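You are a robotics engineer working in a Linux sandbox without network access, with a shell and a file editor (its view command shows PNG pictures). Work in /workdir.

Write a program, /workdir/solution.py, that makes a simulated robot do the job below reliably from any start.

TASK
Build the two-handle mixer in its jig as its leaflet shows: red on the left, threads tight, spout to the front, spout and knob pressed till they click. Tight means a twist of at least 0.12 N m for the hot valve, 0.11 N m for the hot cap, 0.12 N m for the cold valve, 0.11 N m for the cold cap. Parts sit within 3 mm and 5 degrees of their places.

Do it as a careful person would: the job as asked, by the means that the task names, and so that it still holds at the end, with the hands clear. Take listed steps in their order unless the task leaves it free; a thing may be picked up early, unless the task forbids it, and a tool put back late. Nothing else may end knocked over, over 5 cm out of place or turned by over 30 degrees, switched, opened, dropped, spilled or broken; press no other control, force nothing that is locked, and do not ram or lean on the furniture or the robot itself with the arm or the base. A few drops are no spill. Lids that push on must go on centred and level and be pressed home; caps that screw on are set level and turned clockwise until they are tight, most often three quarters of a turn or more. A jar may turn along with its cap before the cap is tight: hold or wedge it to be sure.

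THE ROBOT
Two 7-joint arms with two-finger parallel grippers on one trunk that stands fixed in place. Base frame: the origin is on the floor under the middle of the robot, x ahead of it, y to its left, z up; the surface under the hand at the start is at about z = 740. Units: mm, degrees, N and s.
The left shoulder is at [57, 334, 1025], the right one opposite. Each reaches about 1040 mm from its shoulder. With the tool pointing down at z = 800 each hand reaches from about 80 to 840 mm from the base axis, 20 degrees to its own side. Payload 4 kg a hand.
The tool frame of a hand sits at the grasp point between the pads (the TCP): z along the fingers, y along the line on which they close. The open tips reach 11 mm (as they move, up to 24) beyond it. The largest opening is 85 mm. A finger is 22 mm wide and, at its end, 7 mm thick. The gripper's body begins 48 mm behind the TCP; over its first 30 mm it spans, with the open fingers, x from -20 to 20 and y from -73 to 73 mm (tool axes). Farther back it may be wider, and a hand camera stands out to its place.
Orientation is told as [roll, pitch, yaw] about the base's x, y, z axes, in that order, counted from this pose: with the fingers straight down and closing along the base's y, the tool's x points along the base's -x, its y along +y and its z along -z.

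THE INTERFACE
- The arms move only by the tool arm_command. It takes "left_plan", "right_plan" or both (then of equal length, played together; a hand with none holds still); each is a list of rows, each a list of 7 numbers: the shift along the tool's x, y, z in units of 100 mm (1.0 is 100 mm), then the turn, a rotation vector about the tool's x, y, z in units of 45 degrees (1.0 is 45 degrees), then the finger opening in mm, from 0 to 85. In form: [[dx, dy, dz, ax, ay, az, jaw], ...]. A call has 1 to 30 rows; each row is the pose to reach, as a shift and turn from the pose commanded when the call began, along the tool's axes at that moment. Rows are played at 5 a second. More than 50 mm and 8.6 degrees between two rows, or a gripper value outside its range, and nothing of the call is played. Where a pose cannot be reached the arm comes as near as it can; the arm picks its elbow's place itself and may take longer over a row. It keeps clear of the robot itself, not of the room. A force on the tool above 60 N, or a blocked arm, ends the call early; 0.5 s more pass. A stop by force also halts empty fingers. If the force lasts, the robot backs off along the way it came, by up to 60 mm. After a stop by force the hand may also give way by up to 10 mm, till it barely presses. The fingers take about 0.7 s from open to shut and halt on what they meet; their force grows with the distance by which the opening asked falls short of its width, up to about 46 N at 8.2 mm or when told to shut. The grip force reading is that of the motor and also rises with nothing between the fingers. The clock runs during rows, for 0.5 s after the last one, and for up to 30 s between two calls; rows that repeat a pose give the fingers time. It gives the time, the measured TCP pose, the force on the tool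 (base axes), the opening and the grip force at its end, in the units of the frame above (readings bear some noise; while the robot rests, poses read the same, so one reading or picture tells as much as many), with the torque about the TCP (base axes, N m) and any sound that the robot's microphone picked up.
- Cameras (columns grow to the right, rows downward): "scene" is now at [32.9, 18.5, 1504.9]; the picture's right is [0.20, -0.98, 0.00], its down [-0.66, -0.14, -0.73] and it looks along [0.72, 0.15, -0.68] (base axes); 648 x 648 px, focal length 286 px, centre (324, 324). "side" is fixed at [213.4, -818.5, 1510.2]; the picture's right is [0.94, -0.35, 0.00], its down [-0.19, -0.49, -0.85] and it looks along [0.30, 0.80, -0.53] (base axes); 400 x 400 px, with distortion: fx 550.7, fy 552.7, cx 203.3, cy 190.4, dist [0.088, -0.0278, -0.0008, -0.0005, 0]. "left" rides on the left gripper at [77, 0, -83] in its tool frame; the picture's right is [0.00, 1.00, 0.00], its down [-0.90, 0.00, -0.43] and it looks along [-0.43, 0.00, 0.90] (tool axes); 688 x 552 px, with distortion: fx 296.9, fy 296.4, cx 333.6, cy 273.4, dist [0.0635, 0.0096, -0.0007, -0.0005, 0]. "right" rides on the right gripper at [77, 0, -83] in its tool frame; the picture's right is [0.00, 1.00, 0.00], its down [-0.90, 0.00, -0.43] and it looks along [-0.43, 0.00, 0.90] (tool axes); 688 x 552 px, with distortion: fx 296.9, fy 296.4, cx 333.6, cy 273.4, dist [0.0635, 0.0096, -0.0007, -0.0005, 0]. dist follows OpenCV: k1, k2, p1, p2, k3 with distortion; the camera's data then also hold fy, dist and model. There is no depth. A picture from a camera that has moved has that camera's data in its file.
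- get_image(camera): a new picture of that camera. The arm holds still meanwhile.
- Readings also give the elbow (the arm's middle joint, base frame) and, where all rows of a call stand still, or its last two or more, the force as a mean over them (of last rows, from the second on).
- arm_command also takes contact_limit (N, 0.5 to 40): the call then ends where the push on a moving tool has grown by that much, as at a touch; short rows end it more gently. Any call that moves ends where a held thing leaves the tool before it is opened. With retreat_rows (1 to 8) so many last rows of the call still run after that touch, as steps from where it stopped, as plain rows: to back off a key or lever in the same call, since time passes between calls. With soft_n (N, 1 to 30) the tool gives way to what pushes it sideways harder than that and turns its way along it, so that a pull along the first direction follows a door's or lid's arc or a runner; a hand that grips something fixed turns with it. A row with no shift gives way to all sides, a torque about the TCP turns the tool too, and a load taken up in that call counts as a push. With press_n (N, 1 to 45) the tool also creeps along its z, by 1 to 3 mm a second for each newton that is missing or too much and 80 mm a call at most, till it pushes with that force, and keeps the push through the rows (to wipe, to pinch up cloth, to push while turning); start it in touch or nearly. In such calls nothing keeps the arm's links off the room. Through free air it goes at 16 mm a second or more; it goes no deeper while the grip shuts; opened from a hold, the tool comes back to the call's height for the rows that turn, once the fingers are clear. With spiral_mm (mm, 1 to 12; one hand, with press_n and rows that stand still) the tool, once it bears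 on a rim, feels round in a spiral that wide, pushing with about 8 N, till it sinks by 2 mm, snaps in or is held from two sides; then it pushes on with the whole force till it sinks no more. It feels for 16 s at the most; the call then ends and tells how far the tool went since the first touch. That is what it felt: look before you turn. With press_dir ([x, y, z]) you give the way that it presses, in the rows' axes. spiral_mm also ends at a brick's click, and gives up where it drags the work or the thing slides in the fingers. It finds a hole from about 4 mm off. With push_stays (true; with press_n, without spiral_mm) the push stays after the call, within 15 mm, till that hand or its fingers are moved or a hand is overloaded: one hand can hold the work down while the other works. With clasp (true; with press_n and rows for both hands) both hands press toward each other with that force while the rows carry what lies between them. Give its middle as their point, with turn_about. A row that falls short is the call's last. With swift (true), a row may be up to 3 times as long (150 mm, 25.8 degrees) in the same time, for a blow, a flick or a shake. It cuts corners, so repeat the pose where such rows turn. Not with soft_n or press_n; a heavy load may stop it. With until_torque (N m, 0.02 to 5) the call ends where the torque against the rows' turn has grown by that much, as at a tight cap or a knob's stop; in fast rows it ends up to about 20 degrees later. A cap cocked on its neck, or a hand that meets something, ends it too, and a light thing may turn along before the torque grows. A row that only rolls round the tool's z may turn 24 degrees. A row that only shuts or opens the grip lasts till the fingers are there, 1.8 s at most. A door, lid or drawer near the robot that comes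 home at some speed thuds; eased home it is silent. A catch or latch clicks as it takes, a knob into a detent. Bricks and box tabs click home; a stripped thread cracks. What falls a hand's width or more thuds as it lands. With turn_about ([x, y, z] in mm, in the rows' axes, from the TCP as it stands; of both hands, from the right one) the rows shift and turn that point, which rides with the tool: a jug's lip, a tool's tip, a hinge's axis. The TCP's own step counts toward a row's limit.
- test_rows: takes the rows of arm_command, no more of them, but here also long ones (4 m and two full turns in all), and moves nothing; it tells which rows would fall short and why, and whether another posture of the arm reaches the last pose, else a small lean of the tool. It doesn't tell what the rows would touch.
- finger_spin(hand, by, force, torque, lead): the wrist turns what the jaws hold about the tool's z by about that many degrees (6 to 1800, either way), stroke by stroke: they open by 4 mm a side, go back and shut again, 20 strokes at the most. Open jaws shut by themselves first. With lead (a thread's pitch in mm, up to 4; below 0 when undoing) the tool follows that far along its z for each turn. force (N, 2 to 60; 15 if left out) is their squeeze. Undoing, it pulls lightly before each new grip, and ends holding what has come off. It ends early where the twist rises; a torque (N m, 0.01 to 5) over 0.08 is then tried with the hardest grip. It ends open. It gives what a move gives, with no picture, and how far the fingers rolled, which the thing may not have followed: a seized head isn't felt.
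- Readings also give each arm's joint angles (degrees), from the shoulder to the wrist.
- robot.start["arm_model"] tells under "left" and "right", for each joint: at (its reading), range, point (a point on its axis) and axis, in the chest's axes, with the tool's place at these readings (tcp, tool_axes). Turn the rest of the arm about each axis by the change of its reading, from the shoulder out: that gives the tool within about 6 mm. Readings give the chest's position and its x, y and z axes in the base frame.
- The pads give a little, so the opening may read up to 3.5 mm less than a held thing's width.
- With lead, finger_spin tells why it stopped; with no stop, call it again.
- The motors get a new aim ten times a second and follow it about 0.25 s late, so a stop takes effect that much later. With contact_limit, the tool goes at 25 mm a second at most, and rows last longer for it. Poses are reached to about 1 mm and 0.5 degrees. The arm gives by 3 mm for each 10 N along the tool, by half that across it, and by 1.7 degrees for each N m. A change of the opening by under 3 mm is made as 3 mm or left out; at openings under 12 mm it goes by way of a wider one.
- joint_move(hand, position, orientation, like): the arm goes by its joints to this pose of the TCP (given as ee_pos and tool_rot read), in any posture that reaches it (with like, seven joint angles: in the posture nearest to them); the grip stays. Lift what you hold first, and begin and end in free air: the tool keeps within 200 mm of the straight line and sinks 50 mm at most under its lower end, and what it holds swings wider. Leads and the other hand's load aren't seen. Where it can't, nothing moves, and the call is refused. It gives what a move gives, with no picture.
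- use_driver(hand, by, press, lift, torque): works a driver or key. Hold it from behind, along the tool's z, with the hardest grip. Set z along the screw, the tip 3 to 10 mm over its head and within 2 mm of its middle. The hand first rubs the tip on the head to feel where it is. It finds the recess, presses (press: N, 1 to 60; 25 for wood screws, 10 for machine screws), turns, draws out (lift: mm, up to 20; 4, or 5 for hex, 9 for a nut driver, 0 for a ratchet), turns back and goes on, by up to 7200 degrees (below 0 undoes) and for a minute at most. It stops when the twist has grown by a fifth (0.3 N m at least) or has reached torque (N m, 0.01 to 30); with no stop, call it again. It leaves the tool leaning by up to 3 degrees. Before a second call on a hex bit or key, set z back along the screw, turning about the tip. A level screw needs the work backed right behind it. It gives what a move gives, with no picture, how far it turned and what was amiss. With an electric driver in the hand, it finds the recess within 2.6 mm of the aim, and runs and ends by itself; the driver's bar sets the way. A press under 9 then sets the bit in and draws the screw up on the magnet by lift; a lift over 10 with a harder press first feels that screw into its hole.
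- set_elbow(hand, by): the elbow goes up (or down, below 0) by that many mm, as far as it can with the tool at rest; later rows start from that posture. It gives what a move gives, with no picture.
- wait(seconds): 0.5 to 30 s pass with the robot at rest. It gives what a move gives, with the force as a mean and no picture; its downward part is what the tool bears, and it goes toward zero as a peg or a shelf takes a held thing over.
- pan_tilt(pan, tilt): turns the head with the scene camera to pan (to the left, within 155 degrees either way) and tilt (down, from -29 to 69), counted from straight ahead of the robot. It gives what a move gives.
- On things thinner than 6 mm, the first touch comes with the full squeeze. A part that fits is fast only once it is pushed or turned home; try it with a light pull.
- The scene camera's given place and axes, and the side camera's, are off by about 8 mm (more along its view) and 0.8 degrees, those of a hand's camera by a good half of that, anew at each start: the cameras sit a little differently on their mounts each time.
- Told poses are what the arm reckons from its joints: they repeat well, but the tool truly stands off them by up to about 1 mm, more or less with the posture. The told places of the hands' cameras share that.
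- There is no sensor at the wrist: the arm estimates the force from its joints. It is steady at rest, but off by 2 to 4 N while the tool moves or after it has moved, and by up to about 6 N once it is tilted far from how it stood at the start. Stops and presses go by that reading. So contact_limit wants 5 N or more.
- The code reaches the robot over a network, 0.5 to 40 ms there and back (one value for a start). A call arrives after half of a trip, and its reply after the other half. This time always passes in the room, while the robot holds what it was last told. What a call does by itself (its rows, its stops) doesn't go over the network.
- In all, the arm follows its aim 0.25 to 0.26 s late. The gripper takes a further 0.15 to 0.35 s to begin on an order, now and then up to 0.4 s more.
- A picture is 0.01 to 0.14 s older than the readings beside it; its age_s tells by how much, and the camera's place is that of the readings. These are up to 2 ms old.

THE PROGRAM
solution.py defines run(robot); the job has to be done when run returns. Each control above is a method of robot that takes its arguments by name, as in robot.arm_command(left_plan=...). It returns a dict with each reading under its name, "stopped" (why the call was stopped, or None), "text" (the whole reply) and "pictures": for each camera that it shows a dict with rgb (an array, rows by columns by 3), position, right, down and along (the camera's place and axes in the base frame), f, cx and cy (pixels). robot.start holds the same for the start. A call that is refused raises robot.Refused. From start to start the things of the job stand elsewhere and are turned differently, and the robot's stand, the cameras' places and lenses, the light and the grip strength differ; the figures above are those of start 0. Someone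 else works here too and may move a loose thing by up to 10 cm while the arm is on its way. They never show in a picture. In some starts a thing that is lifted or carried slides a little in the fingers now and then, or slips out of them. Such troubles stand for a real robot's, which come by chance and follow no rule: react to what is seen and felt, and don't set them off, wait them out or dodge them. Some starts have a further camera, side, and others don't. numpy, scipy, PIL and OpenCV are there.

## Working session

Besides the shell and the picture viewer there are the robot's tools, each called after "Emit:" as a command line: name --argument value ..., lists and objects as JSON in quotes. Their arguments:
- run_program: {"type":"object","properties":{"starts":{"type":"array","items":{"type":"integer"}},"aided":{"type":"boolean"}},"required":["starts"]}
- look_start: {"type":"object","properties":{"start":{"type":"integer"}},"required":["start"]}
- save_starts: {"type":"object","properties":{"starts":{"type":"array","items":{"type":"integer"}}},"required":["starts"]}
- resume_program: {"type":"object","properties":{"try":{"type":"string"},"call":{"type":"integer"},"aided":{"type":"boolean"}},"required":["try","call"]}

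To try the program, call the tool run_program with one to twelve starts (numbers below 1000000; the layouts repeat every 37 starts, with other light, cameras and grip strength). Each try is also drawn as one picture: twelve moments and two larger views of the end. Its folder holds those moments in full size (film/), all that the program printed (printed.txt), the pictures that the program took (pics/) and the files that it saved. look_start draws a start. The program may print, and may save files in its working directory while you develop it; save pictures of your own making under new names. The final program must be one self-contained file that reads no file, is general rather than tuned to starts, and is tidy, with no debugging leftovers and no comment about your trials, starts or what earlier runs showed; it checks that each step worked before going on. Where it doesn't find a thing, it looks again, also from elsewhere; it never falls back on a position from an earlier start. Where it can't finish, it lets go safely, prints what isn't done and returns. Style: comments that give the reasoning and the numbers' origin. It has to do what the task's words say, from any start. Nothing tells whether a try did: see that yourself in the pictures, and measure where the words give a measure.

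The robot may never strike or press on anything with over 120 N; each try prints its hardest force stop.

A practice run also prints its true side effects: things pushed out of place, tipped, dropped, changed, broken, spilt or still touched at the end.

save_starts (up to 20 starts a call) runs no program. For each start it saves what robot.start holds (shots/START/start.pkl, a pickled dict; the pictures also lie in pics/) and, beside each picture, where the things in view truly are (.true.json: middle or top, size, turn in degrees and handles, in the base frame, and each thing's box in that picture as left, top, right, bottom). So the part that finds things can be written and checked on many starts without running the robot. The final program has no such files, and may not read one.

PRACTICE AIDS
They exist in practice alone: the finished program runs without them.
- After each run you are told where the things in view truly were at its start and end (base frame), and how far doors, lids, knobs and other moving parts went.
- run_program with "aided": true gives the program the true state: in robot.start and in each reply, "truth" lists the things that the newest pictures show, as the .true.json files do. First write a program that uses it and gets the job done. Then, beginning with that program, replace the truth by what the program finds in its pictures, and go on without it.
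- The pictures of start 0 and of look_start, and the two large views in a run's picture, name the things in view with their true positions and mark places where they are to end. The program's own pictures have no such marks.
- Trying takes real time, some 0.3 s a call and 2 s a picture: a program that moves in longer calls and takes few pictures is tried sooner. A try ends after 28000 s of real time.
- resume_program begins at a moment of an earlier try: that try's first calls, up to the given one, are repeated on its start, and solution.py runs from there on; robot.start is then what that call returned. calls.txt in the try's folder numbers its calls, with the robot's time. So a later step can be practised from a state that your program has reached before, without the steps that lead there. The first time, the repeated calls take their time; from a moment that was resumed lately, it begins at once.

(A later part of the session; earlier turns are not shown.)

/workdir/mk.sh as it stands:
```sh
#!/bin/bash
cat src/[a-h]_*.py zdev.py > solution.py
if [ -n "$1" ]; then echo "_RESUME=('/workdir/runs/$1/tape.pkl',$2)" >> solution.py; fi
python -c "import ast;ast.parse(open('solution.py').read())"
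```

```bash
cd /workdir; cat zdev.py; cat t74.py; ls runs | tail -30; grep -n "rod" runs/041_start116/log.txt | head -30
```

```text
# ---- development harness (not part of the final file) ----
import pickle as _pk, time as _tm, traceback as _tb, resource as _rs
np.set_printoptions(precision=1, suppress=True, linewidth=200, legacy='1.25')
_run, _print = run, print
def _unpack(fn,upto):
    T=[]; f=open(fn,'rb')
    while len(T)<upto: T.append(_pk.load(f))
    return T
def _decoded(r): return dict(r,pictures={c:dict(p,rgb=cv2.imdecode(p['rgb'],1)) for c,p in r['pictures'].items()})
class _Proxy:
    def __init__(s, robot, tape=None):
        s._r=robot; s.Refused=robot.Refused; s.log=open('log.txt','w'); s.f=open('tape.pkl','wb'); s.n=0; s.old=tape or []
        s.start=_decoded(s.old[0][2]) if s.old else robot.start
        s.record('start',{},s.start); s.t0=_tm.process_time(); s.now=0; s.w0=_tm.time()
    def record(s,name,kw,r):
        pics={c:dict(p,rgb=cv2.imencode('.png',np.ascontiguousarray(p['rgb']),[cv2.IMWRITE_PNG_COMPRESSION,1])[1]) for c,p in (r.get('pictures') or {}).items()}
        _pk.dump((name,kw,dict(r,pictures=pics)),s.f); s.f.flush(); s.n+=1
    def __getattr__(s, name):
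        def call(**kw):
            while s.n<len(s.old) and s.old[s.n][0]=='dev': s.record('dev',s.old[s.n][1],_decoded(s.old[s.n][2]))
            n=s.n
            if n<len(s.old):
                if s.old[n][0]!=name: raise SystemExit(f'tape differs at {n}: {name} / {s.old[n][0]}')
                r=_decoded(s.old[n][2])
            else:
                if s.now>_BUDGET: raise SystemExit('budget')
                r=getattr(s._r,name)(**kw)
            s.now=r.get('time_s',s.now)
            s.record(name,kw,r)
            h=kw.get('hand') or kw.get('camera') or ('left' if 'left_plan' in kw else 'right')
            if h in ('left','right') and h+'_ee_pos' in r:
                notes=[l[:110] for l in r['text'].split('\n') if not l.startswith(('left_','right_','time_s','chest','head pan','stops so')) and 'joints allow' not in l]
                rows=kw.get(h+'_plan',[]); o={k:v for k,v in kw.items() if not k.endswith('_plan') and k not in('hand','camera','press_dir')}
                s.log.write(f"{n} t{r['time_s']} w{_tm.time()-s.w0:.0f} {h[0].upper()} {name[:5]}{len(rows) or ''} {o or ''} {r[h+'_ee_pos']} {r[h+'_tool_rot']} F{r[h+'_ft_force']} T{r[h+'_torque'][2]} g{r[h+'_finger_gap']} q{[round(q) for q in r[h+'_joint angles']]} e{[round(q) for q in r[h+'_elbow']]} {notes or ''}\n".replace(', ',','))
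                if _SPY and 'truth' in r and n>=len(s.old) and rows and 885<r[h+'_ee_pos'][2]<900 and rows[-1][6] in (0,34) and 23<r[h+'_finger_gap']<35.5 and not 25<r[h+'_finger_gap']<33.3:
                    p=s._r.get_image(camera=h); s.record('dev',{'camera':h},p)
                    s.log.write(f"## {[(t['name'][:6],t['centre'][1:],t['yaw']) for t in p['truth'] if t['name'] in ('cross handle','hot valve','cold valve','hot cap','cold cap') and abs(t['centre'][1]-r[h+'_ee_pos'][1])<30]}\n")
            else: s.log.write(f'{n} {name} {r["text"][:300]!r}\n')
            s.log.flush(); return r
        return call
_RESUME=None; _BUDGET=3500; _SPY=False; _DROPS=0; _SEED=3
_rng=np.random.default_rng(0); _dropped=set(); _travel=travel
def travel(arm,scene,goal,load=None):
    if not(load and _DROPS and load.kind+str(len(scene.mounted)) not in _dropped): return _travel(arm,scene,goal,load)
    _dropped.add(load.kind+str(len(scene.mounted)))
    if _rng.random()>_DROPS*{"rod":3.5,"spout":3,"knob":2}.get(load.kind,1): return _travel(arm,scene,goal,load)
    def sweep(poses):
        del arm.sweep
        k=int(_rng.integers(1,len(poses)+1)); arm.sweep(poses[:k]); where=arm.pose[:3,3]
        arm.jaw=min(arm.gap+16,85); arm.sweep((poses[k:]+poses[-1:]*3)[:3]); arm.grip(arm.jaw); arm.call('wait',seconds=1.0); arm.grip(0)
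        print('DROP',load.kind,k,len(poses),apply(inv(scene.work),where))
        raise Trouble('the part slipped out of the fingers')
    arm.sweep=sweep
    try: _travel(arm,scene,goal,load)
    finally: arm.__dict__.pop('sweep',None)
def run(robot):
    global print,_rng
    P=_Proxy(robot,_unpack(_RESUME[0],_RESUME[1]+1) if _RESUME else None)
    _rng=np.random.default_rng(int(abs(P.start['left_ee_pos'][0])*10)+_SEED)
    def print(*a,**k):
        P.log.write('# '+' '.join(map(str,a))+'\n'); P.log.flush(); lines.append(' '.join(map(str,a)))
    lines=[]
    try: _run(P)
    except BaseException: print(_tb.format_exc())
    _print(lines[-1][-300:] if lines else '', f'| cpu {_tm.process_time()-P.t0:.0f}s {_rs.getrusage(0).ru_maxrss//1024}MB')
_ASKEW=0; _forced=set(); _cs=Job.check_square
def _check_square(self,step):
    if step.name not in _forced and _ASKEW:
        _forced.add(step.name)
        if _rng.random()<_ASKEW:
            self.scene.loose.append(self.seated(step)); del self.scene.mounted[step.name]
            raise Trouble('askew, forced')
    _cs(self,step)
Job.check_square=_check_square
# handle yaw estimators against the truth
from trc import *
import os
def truths(run):
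    fn=f'v/tr/{run}.truth'
    if not os.path.exists(fn):
        f=open(f'runs/{run}/tape.pkl','rb'); D={}; n=0
        while f.peek(1):
            nm,k,r=pickle.load(f)
            if nm=='get_image': D[n]=r.get('truth')
            n+=1
        pickle.dump(D,open(fn,'wb'))
    return pickle.load(open(fn,'rb'))
def cases():
    for run in sorted({os.path.basename(f).rsplit('_',1)[0] for f in glob.glob('v/tr/*.pkl')}):
        D=truths(run); seen=set()
        for fn in sorted(glob.glob(f'v/tr/{run}_*.pkl')):
            c=pickle.load(open(fn,'rb')); n=c['views'][-1]['n']
            hs=[k for k in c['mounted'] if 'handle' in k]
            if not hs or c['load']: continue
            k=hs[-1]
            if list(c['mounted'])[-1]!=k: continue
            p=apply(c['work'],c['mounted'][k][1][:3,3])
            t=[t for t in D[n] or [] if t['name']=='cross handle' and np.linalg.norm(t['centre'][:2]-p[:2])<8]
            if t: yield fn,next(s for s in STEPS if s.name==k),wrap(t[0]['yaw'],90)
if __name__=='__main__':
  for fn,step,true in cases():
    sc,V,load=case(fn); track(sc,V); others=sc.things(); part=sc.placed(sc.mounted[step.name])[0]
    at=lambda a:part.at(sc.work@shifted(step.x,step.y,step.home)@turned(Z,a))
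    yaw=lambda t:round(wrap(heading(t.pose[:3,0]),90),1)
    sp=(0.1,0.1,2,0.2,0.2,5)
    A=np.arange(-8,8.1,1); ag=np.array([agreement(at(a),V,others) for a in A])
    print(fn[13:-4],step.name[0],len(V),'true',true,'| from -6,-3,0,3,6',[yaw(refine(at(a),V,others,spread=sp)) for a in (-6,-3,0,3,6)],'scan',A[ag.argmax()],round(ag.max(),2),round(ag.min(),2),flush=True)
036_start25
036_start26
036_start27
036_start28
036_start29
036_start30
036_start31
036_start33
036_start34
037_start34
038_start15
038_start21
038_start3
038_start34
038_start35
038_start36
038_start6
038_start66
038_start70
039_start21
040_start21
041_start111
041_start113
041_start116
041_start118
041_start124
041_start125
041_start128
041_start132
041_start143
480:# plan rod True right 1.8 [828.1 -98.8 800.5] 2 lean 21 20
539:# measure rod 0.0 0.18 off [0.1 0.2] yaw -0.1 [699.7  50.7]
584:#   rod 0.37 [ 37.3   3.2 134.4] was [ 34.3   0.3 134.5]
```

```bash
cd /workdir; sed -n 470,545p runs/041_start116/log.txt | cut -c1-220; python t74.py 2>&1 | tail -50
```

```text
390 t835.7 w1456 R arm_c5  [700.8,-9.6,892.6] [-0.4,19.9,-79.9] F[-0.7,-0.7,1.1] T0.14 g34.5 q[11,68,-35,27,13,84,75] e[443,-260,1184] 
391 t837.0 w1459 R arm_c1  [701.1,-9.9,893.9] [-0.4,19.9,-79.8] F[0.0,0.4,1.5] T0.11 g23.5 q[12,68,-35,27,13,84,75] e[443,-259,1184] 
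392 t838.4 w1464 R arm_c4  [695.7,-9.4,893.4] [-0.2,20.0,-109.6] F[-2.0,-0.2,0.7] T0.28 g23.5 q[9,57,-29,52,11,61,43] e[407,-279,1257] 
#   stroke 1184  23.5
393 t839.5 w1467 R arm_c1  [696.2,-10.3,893.0] [-0.2,20.0,-110.0] F[-1.3,-0.6,0.1] T-0.03 g34.5 q[9,57,-29,52,11,61,43] e[407,-279,1258] 
394 t840.6 w1468 R arm_c3  [692.1,-22.9,931.5] [-0.1,20.0,-110.0] F[-0.9,-0.5,-0.3] T-0.16 g34.5 q[8,54,-30,51,10,64,43] e[395,-288,1276] 
395 t847.5 w1475 R arm_c21  [791.1,-111.2,882.6] [-24.8,0.1,107.2] F[-1.7,-2.3,-0.2] T0.1 g84.8 q[21,54,11,57,-13,45,-82] e[379,-214,1273] 
396 get_image 'taken'
397 t850.6 w1478 R arm_c12  [791.1,-112.3,882.7] [0.1,25.1,-162.8] F[-0.1,-1.0,0.2] T0.08 g84.8 q[12,54,-10,57,11,44,-5] e[393,-263,1273] 
398 get_image 'taken'
# plan rod True right 1.8 [828.1 -98.8 800.5] 2 lean 21 20
399 t855.3 w1485 R arm_c1  [809.1,-107.9,889.7] [-1.9,20.8,-162.0] F[0.9,-1.8,-0.5] T0.19 g19.5 q[12,60,-12,41,9,59,-1] e[419,-262,1234] 
400 get_image 'taken'
#   before 0.7 [ 0.1  0.1 -0.4]
401 t856.3 w1487 R arm_c1  [814.7,-105.3,872.8] [-1.9,20.8,-162.0] F[0.6,-1.3,0.8] T0.03 g20.0 q[12,62,-12,40,9,58,-1] e[425,-259,1222] 
402 t857.8 w1488 R arm_c3 {'contact_limit': 8.0} [822.0,-102.5,852.1] [-1.9,20.8,-162.0] F[-0.6,-1.1,0.5] T0.06 g19.5 q[12,65,-12,38,9,57,-1] e[433,-255,1205] 
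403 t859.1 w1489 R arm_c1  [822.1,-102.6,852.2] [-2.4,21.0,-162.2] F[-0.9,-1.2,0.7] T0.02 g10.0 q[12,65,-12,38,9,57,0] e[433,-258,1206] 
404 t860.2 w1491 R arm_c3  [821.8,-102.9,887.0] [-2.4,21.0,-162.2] F[-0.5,-0.9,1.2] T-0.01 g10.0 q[12,63,-12,35,9,62,0] e[428,-257,1215] 
405 t863.0 w1494 R arm_c7  [693.3,-135.7,886.7] [-2.4,21.0,-162.2] F[-1.6,-1.8,0.9] T0.23 g10.0 q[9,43,-12,78,9,38,-4] e[344,-293,1333] 
406 t866.8 w1498 R arm_c15  [729.1,45.6,922.8] [0.0,19.9,-150.4] F[-0.9,-2.2,0.0] T0.15 g10.0 q[26,57,-12,41,11,62,-4] e[380,-183,1254] 
407 get_image 'taken'
408 t867.9 w1500 R arm_c1  [727.8,45.9,921.1] [0.0,19.9,-150.4] F[-1.1,-2.1,1.3] T0.2 g10.0 q[26,57,-12,42,11,62,-4] e[380,-183,1255] 
409 t869.4 w1503 R arm_c4 {'contact_limit': 8.0} [728.8,46.5,914.8] [-0.2,20.4,-149.9] F[0.6,-0.7,0.6] T0.1 g10.0 q[25,57,-12,43,11,60,-4] e[380,-185,1256] ['stopped in row 3 (right hand): the force on the tool changed b
410 t870.6 w1507 R arm_c3 {'contact_limit': 8.0} [728.6,46.7,914.8] [0.1,20.4,-149.8] F[0.1,-0.5,1.5] T0.08 g10.0 q[26,57,-12,43,11,60,-4] e[380,-184,1256] ['stopped in row 2 (right hand): the force on the tool changed b
#   lower 25.6
411 t871.5 w1508 R arm_c1  [727.6,46.4,922.9] [-0.1,20.1,-149.9] F[-0.5,-0.6,1.8] T-0.01 g10.0 q[25,57,-12,42,11,62,-4] e[380,-184,1256] 
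412 t873.5 w1510 R arm_c3  [727.1,45.6,921.7] [0.0,19.6,-150.2] F[0.5,-0.2,-0.1] T0.14 g10.0 q[26,57,-11,41,11,63,-4] e[380,-182,1255] 
413 get_image 'taken'
414 t875.2 w1513 R arm_c1  [727.8,47.5,921.9] [0.0,19.6,-150.2] F[-0.3,-0.7,-0.1] T0.02 g10.0 q[26,57,-11,41,11,63,-4] e[381,-181,1253] 
415 t876.6 w1517 R arm_c4 {'contact_limit': 8.0} [728.5,47.8,914.6] [0.1,20.1,-150.2] F[0.7,-1.1,1.8] T0.11 g10.0 q[26,57,-11,42,11,61,-4] e[380,-181,1253] ['stopped in row 3 (right hand): the force on the tool changed b
416 t877.8 w1520 R arm_c3 {'contact_limit': 8.0} [728.7,47.8,914.4] [-0.3,20.0,-150.4] F[-1.2,-0.6,2.0] T0.02 g10.0 q[26,57,-11,42,11,61,-4] e[381,-182,1252] ['stopped in row 2 (right hand): the force on the tool changed
#   lower 25.2
417 t878.5 w1521 R arm_c1  [728.0,47.6,921.5] [0.2,19.7,-150.3] F[-0.5,-1.2,-0.6] T0.11 g10.0 q[26,57,-11,41,11,63,-4] e[380,-180,1254] 
418 t879.7 w1523 R arm_c3  [726.4,45.8,923.2] [0.2,19.8,-149.7] F[-1.1,-2.4,-0.1] T0.01 g10.0 q[26,57,-11,42,11,62,-3] e[378,-182,1257] 
419 get_image 'taken'
420 t880.7 w1524 R arm_c1  [725.5,48.3,920.4] [0.2,19.7,-149.7] F[-1.2,-2.5,-0.1] T0.1 g10.0 q[26,57,-11,42,11,62,-4] e[378,-180,1256] 
421 t882.4 w1528 R arm_c4 {'contact_limit': 8.0} [726.8,48.6,906.7] [0.0,20.0,-149.8] F[-0.3,-1.9,-0.3] T0.25 g10.0 q[26,57,-11,44,11,60,-4] e[381,-181,1253] ['stopped in row 4 (right hand): the force on the tool changed
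422 t883.7 w1532 R arm_c2 {'contact_limit': 8.0} [726.5,48.8,906.1] [0.4,20.3,-150.1] F[-0.5,-0.7,0.3] T0.05 g10.0 q[26,57,-10,44,11,59,-4] e[379,-179,1255] ['stopped in row 2 (right hand): the force on the tool changed 
#   lower 16.9
423 t884.8 w1533 R arm_c2  [725.2,48.9,923.2] [0.2,19.9,-150.2] F[-1.5,-1.2,-0.3] T0.02 g10.0 q[26,57,-11,42,10,62,-4] e[377,-180,1257] 
424 t886.1 w1535 R arm_c3  [726.1,46.0,922.8] [-0.1,19.7,-150.2] F[-0.1,-1.8,1.5] T0.14 g10.0 q[26,57,-11,42,10,62,-4] e[378,-182,1257] 
425 get_image 'taken'
426 t887.0 w1537 R arm_c1  [723.9,44.7,920.7] [-0.1,19.7,-150.2] F[-0.8,-1.2,0.5] T0.1 g10.0 q[26,56,-11,43,10,62,-4] e[377,-183,1259] 
427 t888.9 w1540 R arm_c4 {'contact_limit': 8.0} [725.4,45.9,905.1] [-0.3,20.1,-150.3] F[-2.5,0.1,0.6] T0.04 g10.0 q[26,57,-11,45,10,59,-4] e[379,-183,1256] ['stopped in row 4 (right hand): the force on the tool changed 
428 t890.1 w1544 R arm_c2 {'contact_limit': 8.0} [724.2,46.0,904.2] [0.2,20.2,-149.7] F[-0.7,-0.5,0.3] T0.02 g10.0 q[26,57,-10,46,10,58,-4] e[378,-182,1257] ['stopped in row 2 (right hand): the force on the tool changed 
#   lower 15.0
429 t891.0 w1545 R arm_c2  [724.3,45.3,922.5] [-0.1,19.7,-149.8] F[0.2,0.1,0.8] T-0.08 g10.0 q[26,56,-11,43,10,62,-3] e[377,-183,1259] 
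430 t892.9 w1547 R arm_c3  [727.2,45.8,921.7] [-0.4,19.6,-150.4] F[-0.5,-3.2,0.9] T0.17 g10.0 q[26,57,-11,41,10,62,-3] e[379,-182,1255] 
431 get_image 'taken'
432 t893.9 w1549 R arm_c1  [725.4,43.1,920.4] [-0.4,19.7,-150.4] F[-0.9,-2.2,1.3] T0.22 g10.0 q[26,56,-11,43,10,62,-3] e[378,-184,1259] 
433 t895.9 w1552 R arm_c4 {'contact_limit': 8.0} [728.8,45.6,902.0] [-0.1,20.8,-150.3] F[-0.6,-0.5,0.4] T0.14 g9.5 q[26,57,-10,46,10,57,-4] e[379,-183,1256] ['stopped in row 4 (right hand): the force on the tool changed 
434 t897.1 w1555 R arm_c2 {'contact_limit': 8.0} [728.4,45.4,901.3] [-0.2,20.8,-150.3] F[-0.9,-1.6,0.3] T0.12 g9.5 q[26,57,-10,46,10,57,-4] e[379,-183,1256] ['stopped in row 2 (right hand): the force on the tool changed 
#   lower 12.1
435 t898.8 w1557 R arm_c2  [729.2,45.0,924.9] [0.0,20.2,-150.3] F[-0.7,-2.4,-0.7] T0.04 g9.5 q[26,57,-10,42,10,62,-3] e[378,-182,1257] 
436 t900.1 w1558 R arm_c3  [727.3,45.8,924.1] [0.1,19.8,-149.9] F[-1.6,-2.0,1.4] T0.0 g9.5 q[26,57,-10,42,10,62,-3] e[378,-181,1257] 
437 get_image 'taken'
438 t901.0 w1560 R arm_c1  [728.5,43.7,921.3] [0.1,19.8,-149.9] F[-1.1,-2.0,1.6] T0.13 g9.5 q[26,57,-10,42,10,62,-3] e[379,-182,1256] 
439 t903.1 w1564 R arm_c4 {'contact_limit': 8.0} [729.3,43.8,898.2] [-0.1,20.1,-150.0] F[-1.0,-1.7,-0.2] T0.13 g9.5 q[26,58,-10,45,10,58,-3] e[382,-182,1252] ['stopped in row 4 (right hand): the force on the tool changed
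440 t904.4 w1567 R arm_c2 {'contact_limit': 8.0} [728.7,43.9,896.3] [0.2,20.2,-149.9] F[-0.8,-1.8,1.3] T0.16 g9.5 q[26,57,-10,45,10,58,-3] e[381,-181,1253] ['stopped in row 2 (right hand): the force on the tool changed b
441 t905.3 w1569 R arm_c1 {'contact_limit': 8.0} [729.7,44.6,894.7] [-0.2,20.4,-150.0] F[1.3,-0.3,6.7] T0.24 g9.5 q[26,58,-10,45,10,57,-3] e[382,-182,1251] 
#   lower 5.5
442 t906.0 w1570 R arm_c1  [727.5,43.6,890.3] [-0.1,19.7,-150.0] F[-0.8,-1.0,1.3] T0.12 g9.5 q[26,58,-10,45,10,58,-3] e[383,-181,1250] 
443 t907.4 w1572 R arm_c1  [727.5,43.6,890.4] [-0.1,19.7,-150.0] F[-0.7,-1.0,1.5] T0.14 g34.5 q[26,58,-10,45,10,58,-3] e[383,-181,1250] 
444 t908.5 w1573 R arm_c3  [715.9,36.8,927.5] [-0.1,19.7,-150.0] F[-1.2,-0.8,-0.2] T0.06 g34.5 q[25,54,-10,47,9,60,-3] e[369,-189,1273] 
445 t912.6 w1575 R arm_c16  [339.2,-428.1,992.6] [0.0,-0.1,179.9] F[-0.2,-0.2,0.4] T0.13 g34.5 q[-17,2,2,115,0,63,20] e[74,-340,1445] 
446 t916.0 w1577 L arm_c14  [698.9,30.4,919.5] [-24.6,-2.3,112.7] F[-0.8,-1.4,-0.5] T0.03 g85.2 q[32,52,-6,53,29,66,23] e[345,157,1282] 
447 get_image 'taken'
448 t918.4 w1579 L arm_c9  [696.9,64.4,920.2] [-0.2,24.9,157.0] F[0.0,-3.4,-1.0] T0.17 g85.2 q[18,42,-8,75,9,39,-6] e[328,248,1339] 
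449 get_image 'taken'
# measure rod 0.0 0.18 off [0.1 0.2] yaw -0.1 [699.7  50.7]
450 t927.3 w1594 L arm_c13  [339.9,429.8,989.5] [-0.1,0.1,179.9] F[0.0,-1.9,-0.7] T-0.03 g85.2 q[-19,2,0,115,0,62,20] e[75,341,1445] 
451 t930.5 w1595 R arm_c13  [732.2,-190.5,812.0] [-14.8,0.1,101.9] F[-1.4,-1.4,1.4] T0.17 g85.2 q[18,54,14,68,-16,45,-80] e[385,-229,1272] 
452 get_image 'taken'
453 t935.7 w1599 R arm_c23  [731.8,-190.6,812.9] [14.9,0.0,-77.7] F[-1.4,-1.8,0.0] T0.09 g85.2 q[-2,57,-29,67,33,48,70] e[411,-346,1256] 
454 get_image 'taken'
# plan knob False right 4.6 [ 748.3 -187.5  757. ] 90 lean 0 0
t21_0229 h 1 true 0.0 | from -6,-3,0,3,6 [-3.1, 1.8, 1.8, 1.9, 2.0] scan 2.0 0.48 0.28
t21_0250 c 1 true -1.0 | from -6,-3,0,3,6 [-2.8, -2.5, -2.4, 0.1, 1.9] scan -2.0 0.44 0.27
t21_0254 c 2 true -1.0 | from -6,-3,0,3,6 [-2.3, -0.1, 0.1, 0.2, 0.6] scan 0.0 0.37 0.25
t35_0221 h 1 true 1.0 | from -6,-3,0,3,6 [-1.3, 2.0, 2.5, 2.5, 2.6] scan 2.0 0.51 0.32
t35_0225 h 2 true 1.0 | from -6,-3,0,3,6 [-0.3, -0.1, 0.1, 2.0, 2.6] scan 3.0 0.42 0.31
t35_0247 c 1 true 0.0 | from -6,-3,0,3,6 [-3.2, -1.3, -0.5, 2.9, 3.2] scan -2.0 0.4 0.3
t6_0240 h 1 true 0.0 | from -6,-3,0,3,6 [-1.3, 1.1, 1.7, 1.8, 1.9] scan 1.0 0.38 0.25
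t6_0262 c 1 true 1.0 | from -6,-3,0,3,6 [-1.6, 1.3, 1.7, 1.7, 1.8] scan 2.0 0.44 0.3
t66_0259 h 1 true -3.0 | from -6,-3,0,3,6 [-2.5, -2.4, -2.4, 0.8, 2.2] scan -3.0 0.38 0.25
t66_0263 h 2 true -3.0 | from -6,-3,0,3,6 [-3.9, -3.7, -3.6, -3.3, 0.8] scan -4.0 0.42 0.29
t66_0287 h 1 true 0.0 | from -6,-3,0,3,6 [-2.5, -2.4, 0.6, 2.1, 2.3] scan -1.0 0.43 0.31
t66_0310 c 1 true 4.0 | from -6,-3,0,3,6 [-8.4, 1.3, 1.8, 2.7, 3.4] scan 5.0 0.42 0.28
t111_0215 h 1 true 1.0 | from -6,-3,0,3,6 [-1.6, 1.2, 2.4, 2.6, 2.6] scan 1.0 0.51 0.35
t111_0219 h 2 true 1.0 | from -6,-3,0,3,6 [-0.9, -0.1, 1.8, 2.2, 2.3] scan 1.0 0.44 0.32
t111_0243 c 1 true 1.0 | from -6,-3,0,3,6 [-6.5, -0.4, 1.8, 2.6, 3.1] scan 2.0 0.44 0.32
t116_0243 h 1 true -1.0 | from -6,-3,0,3,6 [-3.2, 0.7, 0.9, 1.0, 1.2] scan 0.0 0.44 0.28
t116_0265 c 1 true 5.0 | from -6,-3,0,3,6 [-8.1, 2.0, 2.5, 4.9, 5.0] scan 3.0 0.41 0.26
t116_0269 c 2 true 5.0 | from -6,-3,0,3,6 [-5.7, 2.0, 2.5, 3.8, 4.8] scan 2.0 0.41 0.29
t118_0211 h 1 true -1.0 | from -6,-3,0,3,6 [-3.2, -0.2, 0.3, 0.4, 1.0] scan 0.0 0.44 0.28
t118_0232 c 1 true -3.0 | from -6,-3,0,3,6 [-3.7, -3.7, -0.1, 0.1, 0.6] scan -3.0 0.4 0.26
t125_0244 h 1 true 2.0 | from -6,-3,0,3,6 [-8.1, 0.4, 4.3, 4.5, 4.5] scan 5.0 0.38 0.25
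t125_0248 h 2 true 2.0 | from -6,-3,0,3,6 [-1.0, 2.8, 2.9, 3.1, 3.3] scan 4.0 0.37 0.26
t125_0272 h 1 true -1.0 | from -6,-3,0,3,6 [-2.2, -2.1, 0.1, 0.3, 0.4] scan 0.0 0.56 0.39
t125_0294 c 1 true 4.0 | from -6,-3,0,3,6 [-8.8, 1.5, 1.6, 1.7, 4.5] scan 1.0 0.44 0.31
t132_0242 h 1 true -1.0 | from -6,-3,0,3,6 [-3.5, 1.3, 1.5, 1.5, 1.6] scan 2.0 0.46 0.27
t132_0263 c 1 true 2.0 | from -6,-3,0,3,6 [-6.5, 0.6, 0.8, 1.2, 1.7] scan 1.0 0.37 0.26
t143_0259 h 1 true 1.0 | from -6,-3,0,3,6 [-1.3, -0.3, 2.8, 2.8, 2.9] scan 2.0 0.48 0.32
t143_0263 h 2 true 1.0 | from -6,-3,0,3,6 [-1.7, -1.5, -1.4, 3.4, 3.6] scan 4.0 0.41 0.3
t143_0285 c 1 true -1.0 | from -6,-3,0,3,6 [-4.0, -1.0, -0.8, 0.3, 8.4] scan 0.0 0.26 0.21
```

```bash
cd /workdir; ./mk.sh 041_start116 406; tail -2 solution.py
```

```text
Job.check_square=_check_square
_RESUME=('/workdir/runs/041_start116/tape.pkl',406)
```

Emit:
resume_program --try "041_start116" --call 406 --aided true

```text
start 116: the program ran to its end; ended at 1926 s after 296 calls; force stops 0; side effects: none; picture: runs/042_start116/film.png
truly, at the start (base frame, mm): bell shroud middle [601.0, 293.0, 769.0], turned 123.0 degrees; cross handle middle [725.0, 210.0, 760.0], turned -90.0 degrees; bell shroud middle [635.0, -165.0, 769.0], turned -90.0 degrees; cross handle middle [725.0, -110.0, 760.0], turned -90.0 degrees; spout ring middle [733.0, 389.0, 758.0], turned -96.0 degrees; waste rod middle [830.0, -100.0, 797.0], turned -90.0 degrees; hot valve middle [582.0, 17.0, 761.0], turned -163.0 degrees; hot cap middle [571.0, 355.0, 753.0], turned -160.0 degrees; cold valve middle [635.0, -90.0, 784.0], turned -90.0 degrees; cold cap middle [635.0, -240.0, 757.0], turned -90.0 degrees; swan spout middle [840.0,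 237.0, 834.0], turned -179.0 degrees; rod knob middle [747.0, -186.0, 757.0], turned 47.0 degrees; tap body middle [707.0, 50.0, 793.0], turned -90.0 degrees; tap board middle [740.0, 50.0, 763.0], turned -90.0 degrees
truly, at the end (base frame, mm): bell shroud middle [700.0, 101.0, 825.0], turned -1.0 degrees; cross handle middle [700.0, 101.0, 856.0], turned 179.0 degrees; bell shroud middle [700.0, -2.0, 825.0], turned -124.0 degrees; cross handle middle [699.0, -1.0, 856.0], turned -86.0 degrees; spout ring middle [733.0, 389.0, 758.0], turned -96.0 degrees; waste rod middle [659.0, 290.0, 754.0], turned -1.0 degrees; hot valve middle [700.0, 101.0, 842.0], turned 142.0 degrees; hot cap middle [700.0, 101.0, 874.0], turned -90.0 degrees; cold valve middle [699.0, -1.0, 842.0], turned -170.0 degrees; cold cap middle [699.0, -1.0, 874.0], turned 173.0 degrees; swan spout middle [839.0, 236.0, 834.0], turned -179.0 degrees; rod knob middle [749.0, -187.0, 757.0], turned -10.0 degrees
Not done: rod, knob, ring, spout. | cpu 521s 386MB
```

```bash
cd /workdir; sed -n '/^405 /,$p' runs/042_start116/log.txt | cut -c1-190 | head -150
```

```text
405 t863.0 w91 R arm_c3  [693.3,-135.7,886.7] [-2.4,21.0,-162.2] F[-1.6,-1.8,0.9] T0.23 g10.0 q[9,43,-12,78,9,38,-4] e[344,-293,1333] 
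406 t866.8 w91 R arm_c15  [729.1,45.6,922.8] [0.0,19.9,-150.4] F[-0.9,-2.2,0.0] T0.15 g10.0 q[26,57,-12,41,11,62,-4] e[380,-183,1254] 
407 get_image 'taken'
408 t901.0 w129 L arm_c15  [633.9,91.1,914.5] [-30.7,26.9,104.4] F[0.6,-4.9,-0.5] T0.53 g85.2 q[22,31,-1,108,4,2,42] e[262,256,1387] 
409 get_image 'taken'
# rod: no clear way for the left hand
410 t902.5 w132 R arm_c3  [728.9,45.6,943.0] [0.0,19.9,-150.4] F[-2.3,-1.9,0.5] T-0.17 g10.0 q[26,57,-12,39,11,66,-4] e[378,-183,1258] 
411 t905.0 w135 R arm_c9  [822.6,-102.6,884.2] [-1.7,20.9,-161.7] F[-0.7,-1.4,-0.5] T0.19 g10.0 q[13,63,-11,35,8,61,0] e[428,-253,1214] 
412 t907.0 w139 R arm_c4 {'contact_limit': 8.0} [823.1,-101.6,852.0] [-1.7,21.1,-161.7] F[-1.3,-2.9,6.4] T0.26 g10.0 q[13,65,-11,38,8,57,0] e[432,-253,1206] 
#   lower 2.6
413 t907.7 w141 R arm_c1  [823.7,-101.6,851.9] [-1.8,20.9,-161.7] F[-1.5,-1.7,3.9] T0.19 g10.0 q[13,65,-11,37,8,57,0] e[433,-252,1203] 
414 t908.6 w143 R arm_c1  [824.4,-101.7,853.3] [-1.7,20.8,-161.7] F[-1.7,-1.5,0.8] T0.1 g10.0 q[13,65,-11,36,8,58,0] e[433,-252,1202] 
415 t909.9 w146 R arm_c1  [825.2,-101.8,854.1] [-2.2,21.0,-162.4] F[-0.4,-0.8,1.1] T0.14 g34.5 q[12,65,-11,37,8,58,0] e[434,-253,1203] 
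416 t911.0 w148 R arm_c3  [811.5,-107.2,890.9] [-2.3,21.0,-162.5] F[-0.4,-1.1,1.4] T0.19 g34.5 q[12,60,-11,40,8,59,0] e[419,-259,1233] 
417 t915.0 w150 R arm_c16  [783.3,-209.9,895.4] [-28.3,-29.6,114.6] F[0.0,-1.9,2.4] T0.08 g84.8 q[-12,59,-17,53,-28,58,-55] e[412,-411,1242] 
418 get_image 'taken'
419 t918.4 w153 R arm_c10  [753.0,-121.3,921.6] [-18.3,17.5,149.3] F[-1.2,-1.3,0.5] T0.07 g84.8 q[16,46,-2,66,1,43,-45] e[351,-253,1319] 
420 get_image 'taken'
421 t923.0 w157 R arm_c19  [783.4,-111.8,933.4] [15.2,-0.1,-72.8] F[-2.1,-0.8,-0.8] T0.05 g84.8 q[10,61,-27,32,25,75,83] e[422,-270,1231] 
422 get_image 'taken'
423 t930.6 w167 R arm_c16  [804.8,-154.3,869.8] [-33.1,24.4,-170.5] F[-0.5,-1.2,1.6] T0.11 g84.8 q[-12,67,-34,48,-7,54,22] e[435,-416,1194] 
424 get_image 'taken'
425 t933.2 w169 R arm_c10  [791.0,-112.4,883.0] [18.3,17.6,-115.1] F[0.0,-2.9,0.0] T0.3 g84.8 q[9,55,-18,57,20,45,34] e[400,-282,1268] 
426 get_image 'taken'
# plan rod True right 3.3 [827.4 -98.2 797.4] 3 lean 31 30
427 t937.3 w175 R arm_c5  [810.3,-121.3,879.8] [-3.4,31.2,-134.8] F[-0.9,-2.3,0.2] T0.19 g20.0 q[-3,62,-30,50,6,49,37] e[428,-357,1227] 
428 get_image 'taken'
#   before 0.92 [-0.   0.1  0. ]
429 t938.2 w177 R arm_c1  [815.7,-114.3,864.0] [-3.1,31.2,-134.5] F[-0.7,-0.3,1.4] T0.07 g20.0 q[-2,64,-30,48,6,48,37] e[435,-351,1216] 
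430 t940.4 w178 R arm_c3 {'contact_limit': 8.0} [823.5,-105.7,845.9] [-3.1,31.2,-134.5] F[-1.4,-2.2,1.2] T0.15 g20.0 q[-1,66,-29,46,6,48,37] e[443,-343,1199] 
431 t941.5 w180 R arm_c1  [823.5,-105.7,846.0] [-3.1,31.2,-134.5] F[-1.4,-2.2,1.4] T0.14 g10.0 q[-1,66,-29,46,6,48,37] e[443,-343,1199] 
432 t942.6 w182 R arm_c3  [823.1,-105.1,880.9] [-3.1,31.1,-134.5] F[-0.6,-0.8,-0.5] T0.09 g10.0 q[0,64,-29,44,6,52,36] e[436,-340,1214] 
433 t945.3 w185 R arm_c7  [694.7,-138.4,880.2] [-3.1,31.2,-134.5] F[-0.8,-0.8,0.7] T0.03 g10.0 q[-11,48,-32,83,4,31,36] e[362,-395,1311] 
434 t949.0 w189 R arm_c15  [730.1,42.9,918.7] [0.2,30.1,-110.2] F[-0.2,-1.3,1.7] T-0.02 g10.0 q[9,60,-35,46,10,57,44] e[420,-279,1236] 
435 get_image 'taken'
436 t952.5 w194 L arm_c12  [712.9,118.7,975.2] [19.7,15.4,160.1] F[0.7,-3.8,-2.4] T0.24 g85.2 q[4,48,-9,52,-16,70,17] e[373,312,1306] 
437 get_image 'taken'
# rod: no clear way for the left hand
438 t953.9 w196 R arm_c3  [730.1,43.2,939.4] [0.2,30.0,-110.1] F[-0.5,0.2,0.0] T-0.14 g10.0 q[10,60,-35,44,9,60,44] e[417,-276,1242] 
439 t956.2 w199 R arm_c9  [823.9,-106.1,880.9] [-2.8,31.3,-134.3] F[0.0,-1.4,1.4] T0.12 g10.0 q[-1,64,-30,44,7,51,36] e[436,-341,1213] 
440 t958.2 w202 R arm_c4 {'contact_limit': 8.0} [823.3,-105.1,846.1] [-2.8,31.3,-134.2] F[-0.1,-0.5,4.3] T0.29 g10.0 q[-1,66,-29,46,7,47,37] e[443,-343,1199] 
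#   lower 0.7
441 t959.4 w205 R arm_c1  [822.7,-105.3,843.0] [-2.9,31.3,-134.2] F[1.0,-0.5,1.3] T0.18 g34.0 q[-1,66,-29,47,7,47,37] e[443,-344,1199] 
442 t960.5 w206 R arm_c3  [809.8,-121.4,876.9] [-2.9,31.3,-134.3] F[-0.5,-1.6,1.6] T0.17 g34.0 q[-4,62,-31,50,8,48,36] e[428,-361,1226] 
443 t963.3 w208 R arm_c11  [780.6,-210.1,896.5] [-39.7,-3.1,153.2] F[-1.1,0.0,0.2] T-0.02 g85.2 q[-16,60,-26,54,-18,56,-15] e[409,-434,1236] 
444 get_image 'taken'
445 t965.9 w210 R arm_c10  [751.2,-121.9,922.8] [0.3,24.8,-162.5] F[-0.4,-1.9,0.4] T0.12 g85.2 q[11,46,-11,66,12,44,-6] e[358,-276,1317] 
446 get_image 'taken'
447 t969.4 w214 R arm_c14  [759.4,-54.5,922.1] [16.6,-18.9,-75.5] F[-0.8,-1.1,-1.1] T0.15 g85.2 q[27,63,-15,32,37,78,69] e[395,-167,1220] 
448 get_image 'taken'
449 t979.0 w225 R arm_c24  [804.6,-153.2,869.1] [-39.7,-3.2,153.2] F[-0.3,-0.7,2.2] T0.09 g85.2 q[-9,65,-26,48,-16,54,-20] e[435,-398,1203] 
450 get_image 'taken'
451 t983.8 w230 R arm_c21  [790.3,-110.5,882.2] [25.0,-0.1,-72.8] F[0.1,-1.1,0.2] T0.14 g85.2 q[5,57,-30,56,34,48,72] e[411,-308,1256] 
452 get_image 'taken'
# plan rod True right 4.7 [827.3 -99.  797.5] 1 lean 20 20
453 t991.0 w239 R arm_c14  [808.7,-102.5,884.3] [-1.4,20.2,-175.9] F[0.2,-1.4,1.0] T0.09 g20.5 q[16,61,-9,39,13,60,-19] e[416,-237,1228] 
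454 get_image 'taken'
#   before 0.7 [ 0. -0.  0.]
455 t991.9 w241 R arm_c1  [814.9,-100.2,868.2] [-0.8,20.1,-175.6] F[0.0,-0.3,1.4] T0.02 g20.5 q[16,64,-9,37,13,60,-19] e[423,-231,1213] 
456 t993.3 w242 R arm_c3 {'contact_limit': 8.0} [822.0,-100.5,845.9] [-0.8,20.0,-175.6] F[0.1,-1.0,1.9] T0.16 g20.5 q[16,66,-8,35,13,60,-18] e[431,-229,1196] 
457 t994.6 w244 R arm_c1  [822.1,-100.5,846.2] [-0.8,20.0,-175.6] F[0.1,-1.1,1.8] T0.14 g9.5 q[16,66,-8,35,13,60,-18] e[431,-229,1196] 
458 t995.7 w246 R arm_c3  [822.5,-99.6,882.4] [-0.8,20.0,-175.6] F[0.3,-1.2,0.5] T0.0 g9.5 q[16,65,-8,31,13,65,-18] e[427,-229,1204] 
459 t997.8 w248 R arm_c7  [693.2,-131.8,882.4] [-0.9,20.1,-175.6] F[-1.7,-2.5,1.1] T0.09 g9.5 q[14,44,-9,77,16,41,-26] e[342,-263,1330] 
460 t1001.4 w252 R arm_c15  [733.3,41.5,927.4] [-2.8,20.7,-151.2] F[0.9,-8.9,11.2] T0.09 g9.5 q[22,57,-17,42,13,62,-4] e[388,-201,1255] 
461 get_image 'taken'
# rod: no clear way for the left hand
462 t1003.1 w255 R arm_c3  [735.0,37.5,942.4] [-1.4,20.3,-151.0] F[6.8,-12.5,4.7] T0.07 g9.5 q[23,57,-16,39,13,65,-4] e[385,-197,1256] 
463 t1005.5 w258 R arm_c8  [816.8,-90.6,882.3] [0.5,20.3,-174.8] F[-1.0,-1.9,1.2] T0.17 g9.5 q[18,64,-7,33,14,64,-19] e[422,-220,1209] 
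464 t1007.1 w261 R arm_c4 {'contact_limit': 8.0} [821.0,-94.6,872.1] [-0.3,20.4,-175.0] F[0.3,-2.5,2.0] T0.24 g9.5 q[17,65,-8,33,13,62,-18] e[426,-225,1205] ['stopped in row 3 (right hand): 
465 t1008.4 w264 R arm_c3 {'contact_limit': 8.0} [822.3,-95.3,871.9] [-0.6,20.8,-175.0] F[1.0,-1.4,2.2] T0.19 g9.5 q[17,64,-8,34,13,61,-18] e[425,-226,1207] ['stopped in row 2 (right hand): 
#   lower 25.2
466 t1025.5 w309 R arm_c6 {'press_n': 12,'spiral_mm': 4} [821.5,-94.9,869.3] [-0.6,21.1,-174.1] F[0.7,-0.8,8.5] T0.14 g9.5 q[17,64,-7,36,12,60,-17] e[424,-227,1210] ['the right tool went sin
467 t1026.2 w311 R arm_c1  [821.7,-95.2,869.4] [-0.8,20.6,-175.1] F[1.0,0.6,6.3] T0.1 g9.5 q[17,65,-7,34,12,62,-18] e[426,-226,1205] 
468 t1026.9 w313 R arm_c1  [821.5,-95.1,869.4] [-0.7,20.4,-175.1] F[1.7,-0.1,4.0] T0.12 g9.5 q[17,65,-7,34,12,62,-18] e[426,-225,1204] 
469 t1028.2 w316 R arm_c3 {'contact_limit': 8.0} [822.3,-95.2,869.1] [-0.9,20.7,-175.2] F[1.8,-0.2,2.6] T0.1 g9.5 q[17,65,-7,34,12,61,-18] e[425,-226,1206] ['stopped in row 2 (right hand): t
#   spiral 22.3 [-0.   4.8 22.3]
470 t1029.5 w319 R arm_c1  [821.4,-95.3,868.8] [-0.4,20.1,-175.0] F[0.5,-0.3,2.2] T0.08 g34.0 q[17,65,-7,33,12,63,-18] e[427,-224,1202] 
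471 t1030.6 w320 R arm_c3  [807.1,-97.4,905.5] [-0.4,20.1,-175.0] F[-0.3,0.2,0.5] T0.03 g34.0 q[17,61,-7,36,12,64,-18] e[412,-228,1231] 
472 t1032.5 w321 R arm_c4  [759.4,-50.2,921.7] [19.7,15.4,-159.9] F[0.0,-0.2,0.5] T0.09 g85.2 q[31,63,1,30,22,77,-16] e[384,-144,1219] 
473 get_image 'taken'
474 t1034.1 w323 R arm_c5  [796.6,-165.9,922.9] [-19.7,15.5,-165.2] F[0.1,-1.6,1.4] T0.11 g85.2 q[-1,64,-22,28,-2,76,11] e[439,-344,1208] 
475 get_image 'taken'
476 t1038.1 w327 R arm_c16  [711.5,-131.6,895.7] [39.8,-0.2,-72.8] F[-0.2,-1.1,0.1] T0.14 g85.2 q[12,39,-7,96,38,7,55] e[317,-281,1354] 
477 get_image 'taken'
478 t1045.1 w335 R arm_c19  [338.6,-429.9,992.0] [0.0,0.0,179.7] F[-0.4,-0.7,1.1] T0.04 g85.2 q[-30,3,-10,115,0,63,19] e[73,-344,1445] 
479 t1046.5 w335 L arm_c3  [706.8,57.6,949.2] [-0.2,14.7,157.1] F[0.6,-1.4,0.4] T0.16 g85.2 q[24,48,2,52,-2,65,1] e[350,209,1305] 
480 get_image 'taken'
481 t1049.9 w338 L arm_c14  [718.0,87.0,943.3] [16.4,-19.1,-115.6] F[0.4,-2.6,0.1] T0.25 g85.2 q[14,51,8,52,-31,69,-67] e[377,258,1291] 
482 get_image 'taken'
# rod: the hands can't get at the rod
483 t1075.9 w378 L arm_c1  [718.1,86.6,945.0] [16.7,-18.9,-115.8] F[0.6,-2.3,0.1] T0.02 g85.2 q[14,50,8,52,-31,69,-67] e[376,257,1293] 
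484 t1077.5 w379 L arm_c5  [713.0,102.4,981.4] [16.7,-18.9,-115.8] F[1.0,-2.2,1.5] T-0.09 g85.2 q[13,48,8,51,-30,73,-68] e[366,267,1307] 
485 t1081.6 w382 L arm_c13  [340.2,429.8,990.0] [0.1,0.1,-180.0] F[0.8,-1.8,-0.5] T-0.06 g85.2 q[-11,2,9,115,-1,62,21] e[76,339,1445] 
486 t1085.9 w385 R arm_c15  [711.3,-131.0,895.8] [-39.7,0.3,107.4] F[-0.8,-1.0,1.6] T0.01 g85.2 q[18,38,2,97,-14,6,-76] e[309,-254,1356] 
487 get_image 'taken'
488 t1089.5 w388 R arm_c15  [780.1,-109.2,933.9] [-0.2,15.0,-162.3] F[-0.6,-2.3,0.2] T0.13 g85.2 q[13,60,-16,33,14,74,-4] e[414,-255,1240] 
489 get_image 'taken'
490 t1094.0 w392 R arm_c20  [760.1,-51.0,922.2] [-2.3,-25.1,-27.1] F[-1.7,-2.7,-0.2] T0.25 g85.2 q[26,63,-20,31,41,78,113] e[399,-171,1216] 
491 get_image 'taken'
492 t1116.1 w420 R arm_c30  [827.5,-88.8,839.5] [-24.3,3.8,114.0] F[-0.7,-1.7,0.4] T0.18 g85.2 q[18,63,0,44,1,48,-83] e[419,-221,1214] 
493 t1116.8 w421 R arm_c1  [830.1,-89.9,837.5] [-24.9,0.1,107.8] F[-0.5,-1.0,0.4] T0.07 g85.2 q[18,64,1,44,-1,48,-89] e[421,-222,1213] 
494 get_image 'taken'
495 t1122.0 w425 R arm_c23  [829.6,-90.2,837.2] [24.8,0.2,-72.4] F[-1.0,0.3,0.4] T0.01 g85.2 q[8,66,-30,43,34,51,76] e[442,-282,1195] 
496 get_image 'taken'
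# plan rod False right 10.5 [865.8 -78.3 749.7] 90 lean 24 24
497 t1128.7 w433 R arm_c15  [837.3,-77.8,813.5] [0.2,24.0,179.3] F[-0.3,-1.9,1.7] T0.12 g15.5 q[19,70,-8,34,19,55,-30] e[434,-204,1170] 
498 get_image 'taken'
#   before 0.5 [-0.  -0.3  2.1]
499 t1129.6 w435 R arm_c1  [842.6,-77.6,800.5] [0.2,26.5,179.0] F[-1.1,-2.0,0.4] T0.18 g15.5 q[20,70,-6,38,20,49,-32] e[433,-201,1171] 
500 t1131.0 w436 R arm_c3 {'contact_limit': 8.0} [853.1,-78.4,779.6] [0.2,26.4,178.9] F[-1.2,-0.8,2.7] T0.25 g15.5 q[20,73,-6,34,20,50,-31] e[441,-199,1146] 
501 t1132.1 w438 R arm_c1  [853.2,-78.3,780.4] [0.2,26.5,178.9] F[-1.6,-0.7,3.3] T0.18 g0.0 q[20,73,-6,34,20,50,-31] e[441,-199,1147] 
# rod: the rod isn't between the fingers
502 t1133.6 w441 R arm_c1  [853.2,-78.5,778.9] [0.2,26.4,178.9] F[-1.7,-1.4,1.2] T0.16 g14.0 q[20,73,-6,34,20,50,-31] e[441,-199,1146] 
503 t1135.1 w442 R arm_c5  [834.7,-77.5,815.4] [0.2,26.5,178.9] F[-0.6,-0.7,0.0] T0.05 g14.0 q[20,67,-6,41,20,49,-33] e[426,-202,1188] 
504 t1137.1 w443 R arm_c6  [762.3,-13.1,895.9] [32.9,24.5,-155.1] F[0.2,-1.5,0.4] T0.13 g85.2 q[41,64,7,41,35,65,-33] e[350,-89,1211] 
505 get_image 'taken'
506 t1140.1 w446 R arm_c8  [820.0,-189.9,894.8] [-32.5,24.4,-169.3] F[0.1,-1.6,0.8] T0.05 g85.2 q[-14,70,-41,37,1,63,20] e[439,-432,1176] 
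507 get_image 'taken'
508 t1143.9 w450 R arm_c16  [749.5,-115.5,895.6] [39.9,0.1,-72.1] F[-1.0,-0.9,1.7] T0.13 g85.2 q[7,44,-17,87,46,13,52] e[349,-300,1330] 
509 get_image 'taken'
510 t1160.2 w471 R arm_c16  [844.7,-129.9,823.8] [-32.6,24.4,-169.2] F[-2.7,-1.5,2.4] T-0.11 g85.2 q[-6,78,-39,29,2,60,20] e[468,-382,1115] 
511 get_image 'taken'
512 t1163.6 w475 R arm_c10  [828.8,-86.6,835.6] [18.5,17.4,-114.2] F[-0.2,-2.0,1.2] T0.11 g85.2 q[10,66,-24,44,28,49,33] e[437,-270,1202] 
513 get_image 'taken'
# plan rod False right 8.1 [866.7 -74.6 753.2] 89 lean 32 32
514 t1168.7 w482 R arm_c10  [845.4,-74.3,811.3] [-0.2,32.0,179.4] F[-1.3,-2.7,0.3] T0.29 g16.0 q[22,66,-1,48,20,38,-35] e[418,-191,1198] 
515 get_image 'taken'
#   before 0.65 [-0.4 -0.3  0.2]
516 t1169.4 w483 R arm_c1  [855.0,-74.8,797.3] [-0.3,32.0,179.5] F[0.3,-2.0,-0.4] T0.12 g16.0 q[22,68,-1,44,20,39,-35] e[425,-191,1181] 
517 t1170.8 w484 R arm_c3 {'contact_limit': 8.0} [866.1,-75.3,777.4] [-0.2,31.9,179.5] F[-0.7,-2.0,1.2] T0.28 g16.0 q[21,72,-1,40,20,40,-34] e[435,-191,1157] 
518 t1172.2 w486 R arm_c1  [866.6,-74.9,780.2] [-0.3,32.6,179.5] F[0.1,-0.9,3.7] T0.13 g0.0 q[21,71,-1,41,20,38,-34] e[433,-190,1160] 
# rod: the rod isn't between the fingers
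519 t1173.3 w489 R arm_c1  [865.9,-75.1,777.6] [-0.3,32.1,179.5] F[-1.2,-2.2,-1.1] T0.27 g14.0 q[21,72,-1,40,20,39,-34] e[434,-191,1158] 
520 t1174.9 w491 R arm_c5  [845.2,-74.8,810.8] [-0.3,32.1,179.5] F[0.5,-1.4,0.7] T0.06 g14.0 q[22,66,-1,48,20,38,-35] e[417,-191,1199] 
521 t1177.8 w493 R arm_c11  [750.4,-112.6,895.8] [-40.1,0.0,107.9] F[-0.4,-0.7,0.1] T0.05 g85.2 q[18,42,2,88,-10,10,-81] e[331,-246,1335] 
522 get_image 'taken'
523 t1182.9 w497 R arm_c19  [790.4,-99.4,923.2] [18.3,17.3,-114.5] F[-0.8,-1.0,0.9] T0.01 g85.2 q[6,55,-31,52,32,54,30] e[403,-300,1267] 
524 get_image 'taken'
525 t1186.8 w500 R arm_c16  [763.1,-9.6,895.9] [-4.1,-40.0,-25.5] F[-0.6,-1.8,0.9] T0.17 g85.2 q[32,66,-22,40,62,73,95] e[387,-132,1200] 
526 get_image 'taken'
527 t1205.8 w525 R arm_c30  [831.0,-92.7,835.9] [-18.4,17.5,149.9] F[-0.2,-0.5,2.4] T0.02 g85.2 q[11,65,-19,44,22,48,-54] e[434,-264,1205] 
528 get_image 'taken'
529 t1210.2 w530 R arm_c19  [811.4,-98.3,822.5] [39.9,-0.2,-72.3] F[1.1,-1.5,1.1] T0.26 g85.2 q[3,60,-29,74,69,20,38] e[421,-319,1241] 
530 get_image 'taken'
# plan rod False right 7.1 [866.3 -79.4 756.3] 85 lean 45 45
531 t1216.7 w537 R arm_c17  [834.8,-78.0,806.5] [0.2,45.1,178.5] F[-0.5,-1.5,2.1] T0.2 g15.5 q[32,62,14,68,41,14,-68] e[380,-140,1221] 
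532 get_image 'taken'
#   before 0.59 [-0.1 -0.1  0. ]
533 t1217.6 w539 R arm_c1  [846.4,-79.5,793.0] [-0.1,44.9,178.7] F[-0.7,-1.6,0.9] T0.13 g15.5 q[30,64,12,65,41,14,-66] e[392,-146,1207] 
534 t1219.0 w540 R arm_c3 {'contact_limit': 8.0} [862.6,-79.9,776.7] [-0.1,44.9,178.7] F[-0.8,-2.7,2.0] T0.34 g15.5 q[28,67,11,61,40,16,-64] e[406,-153,1186] 
```

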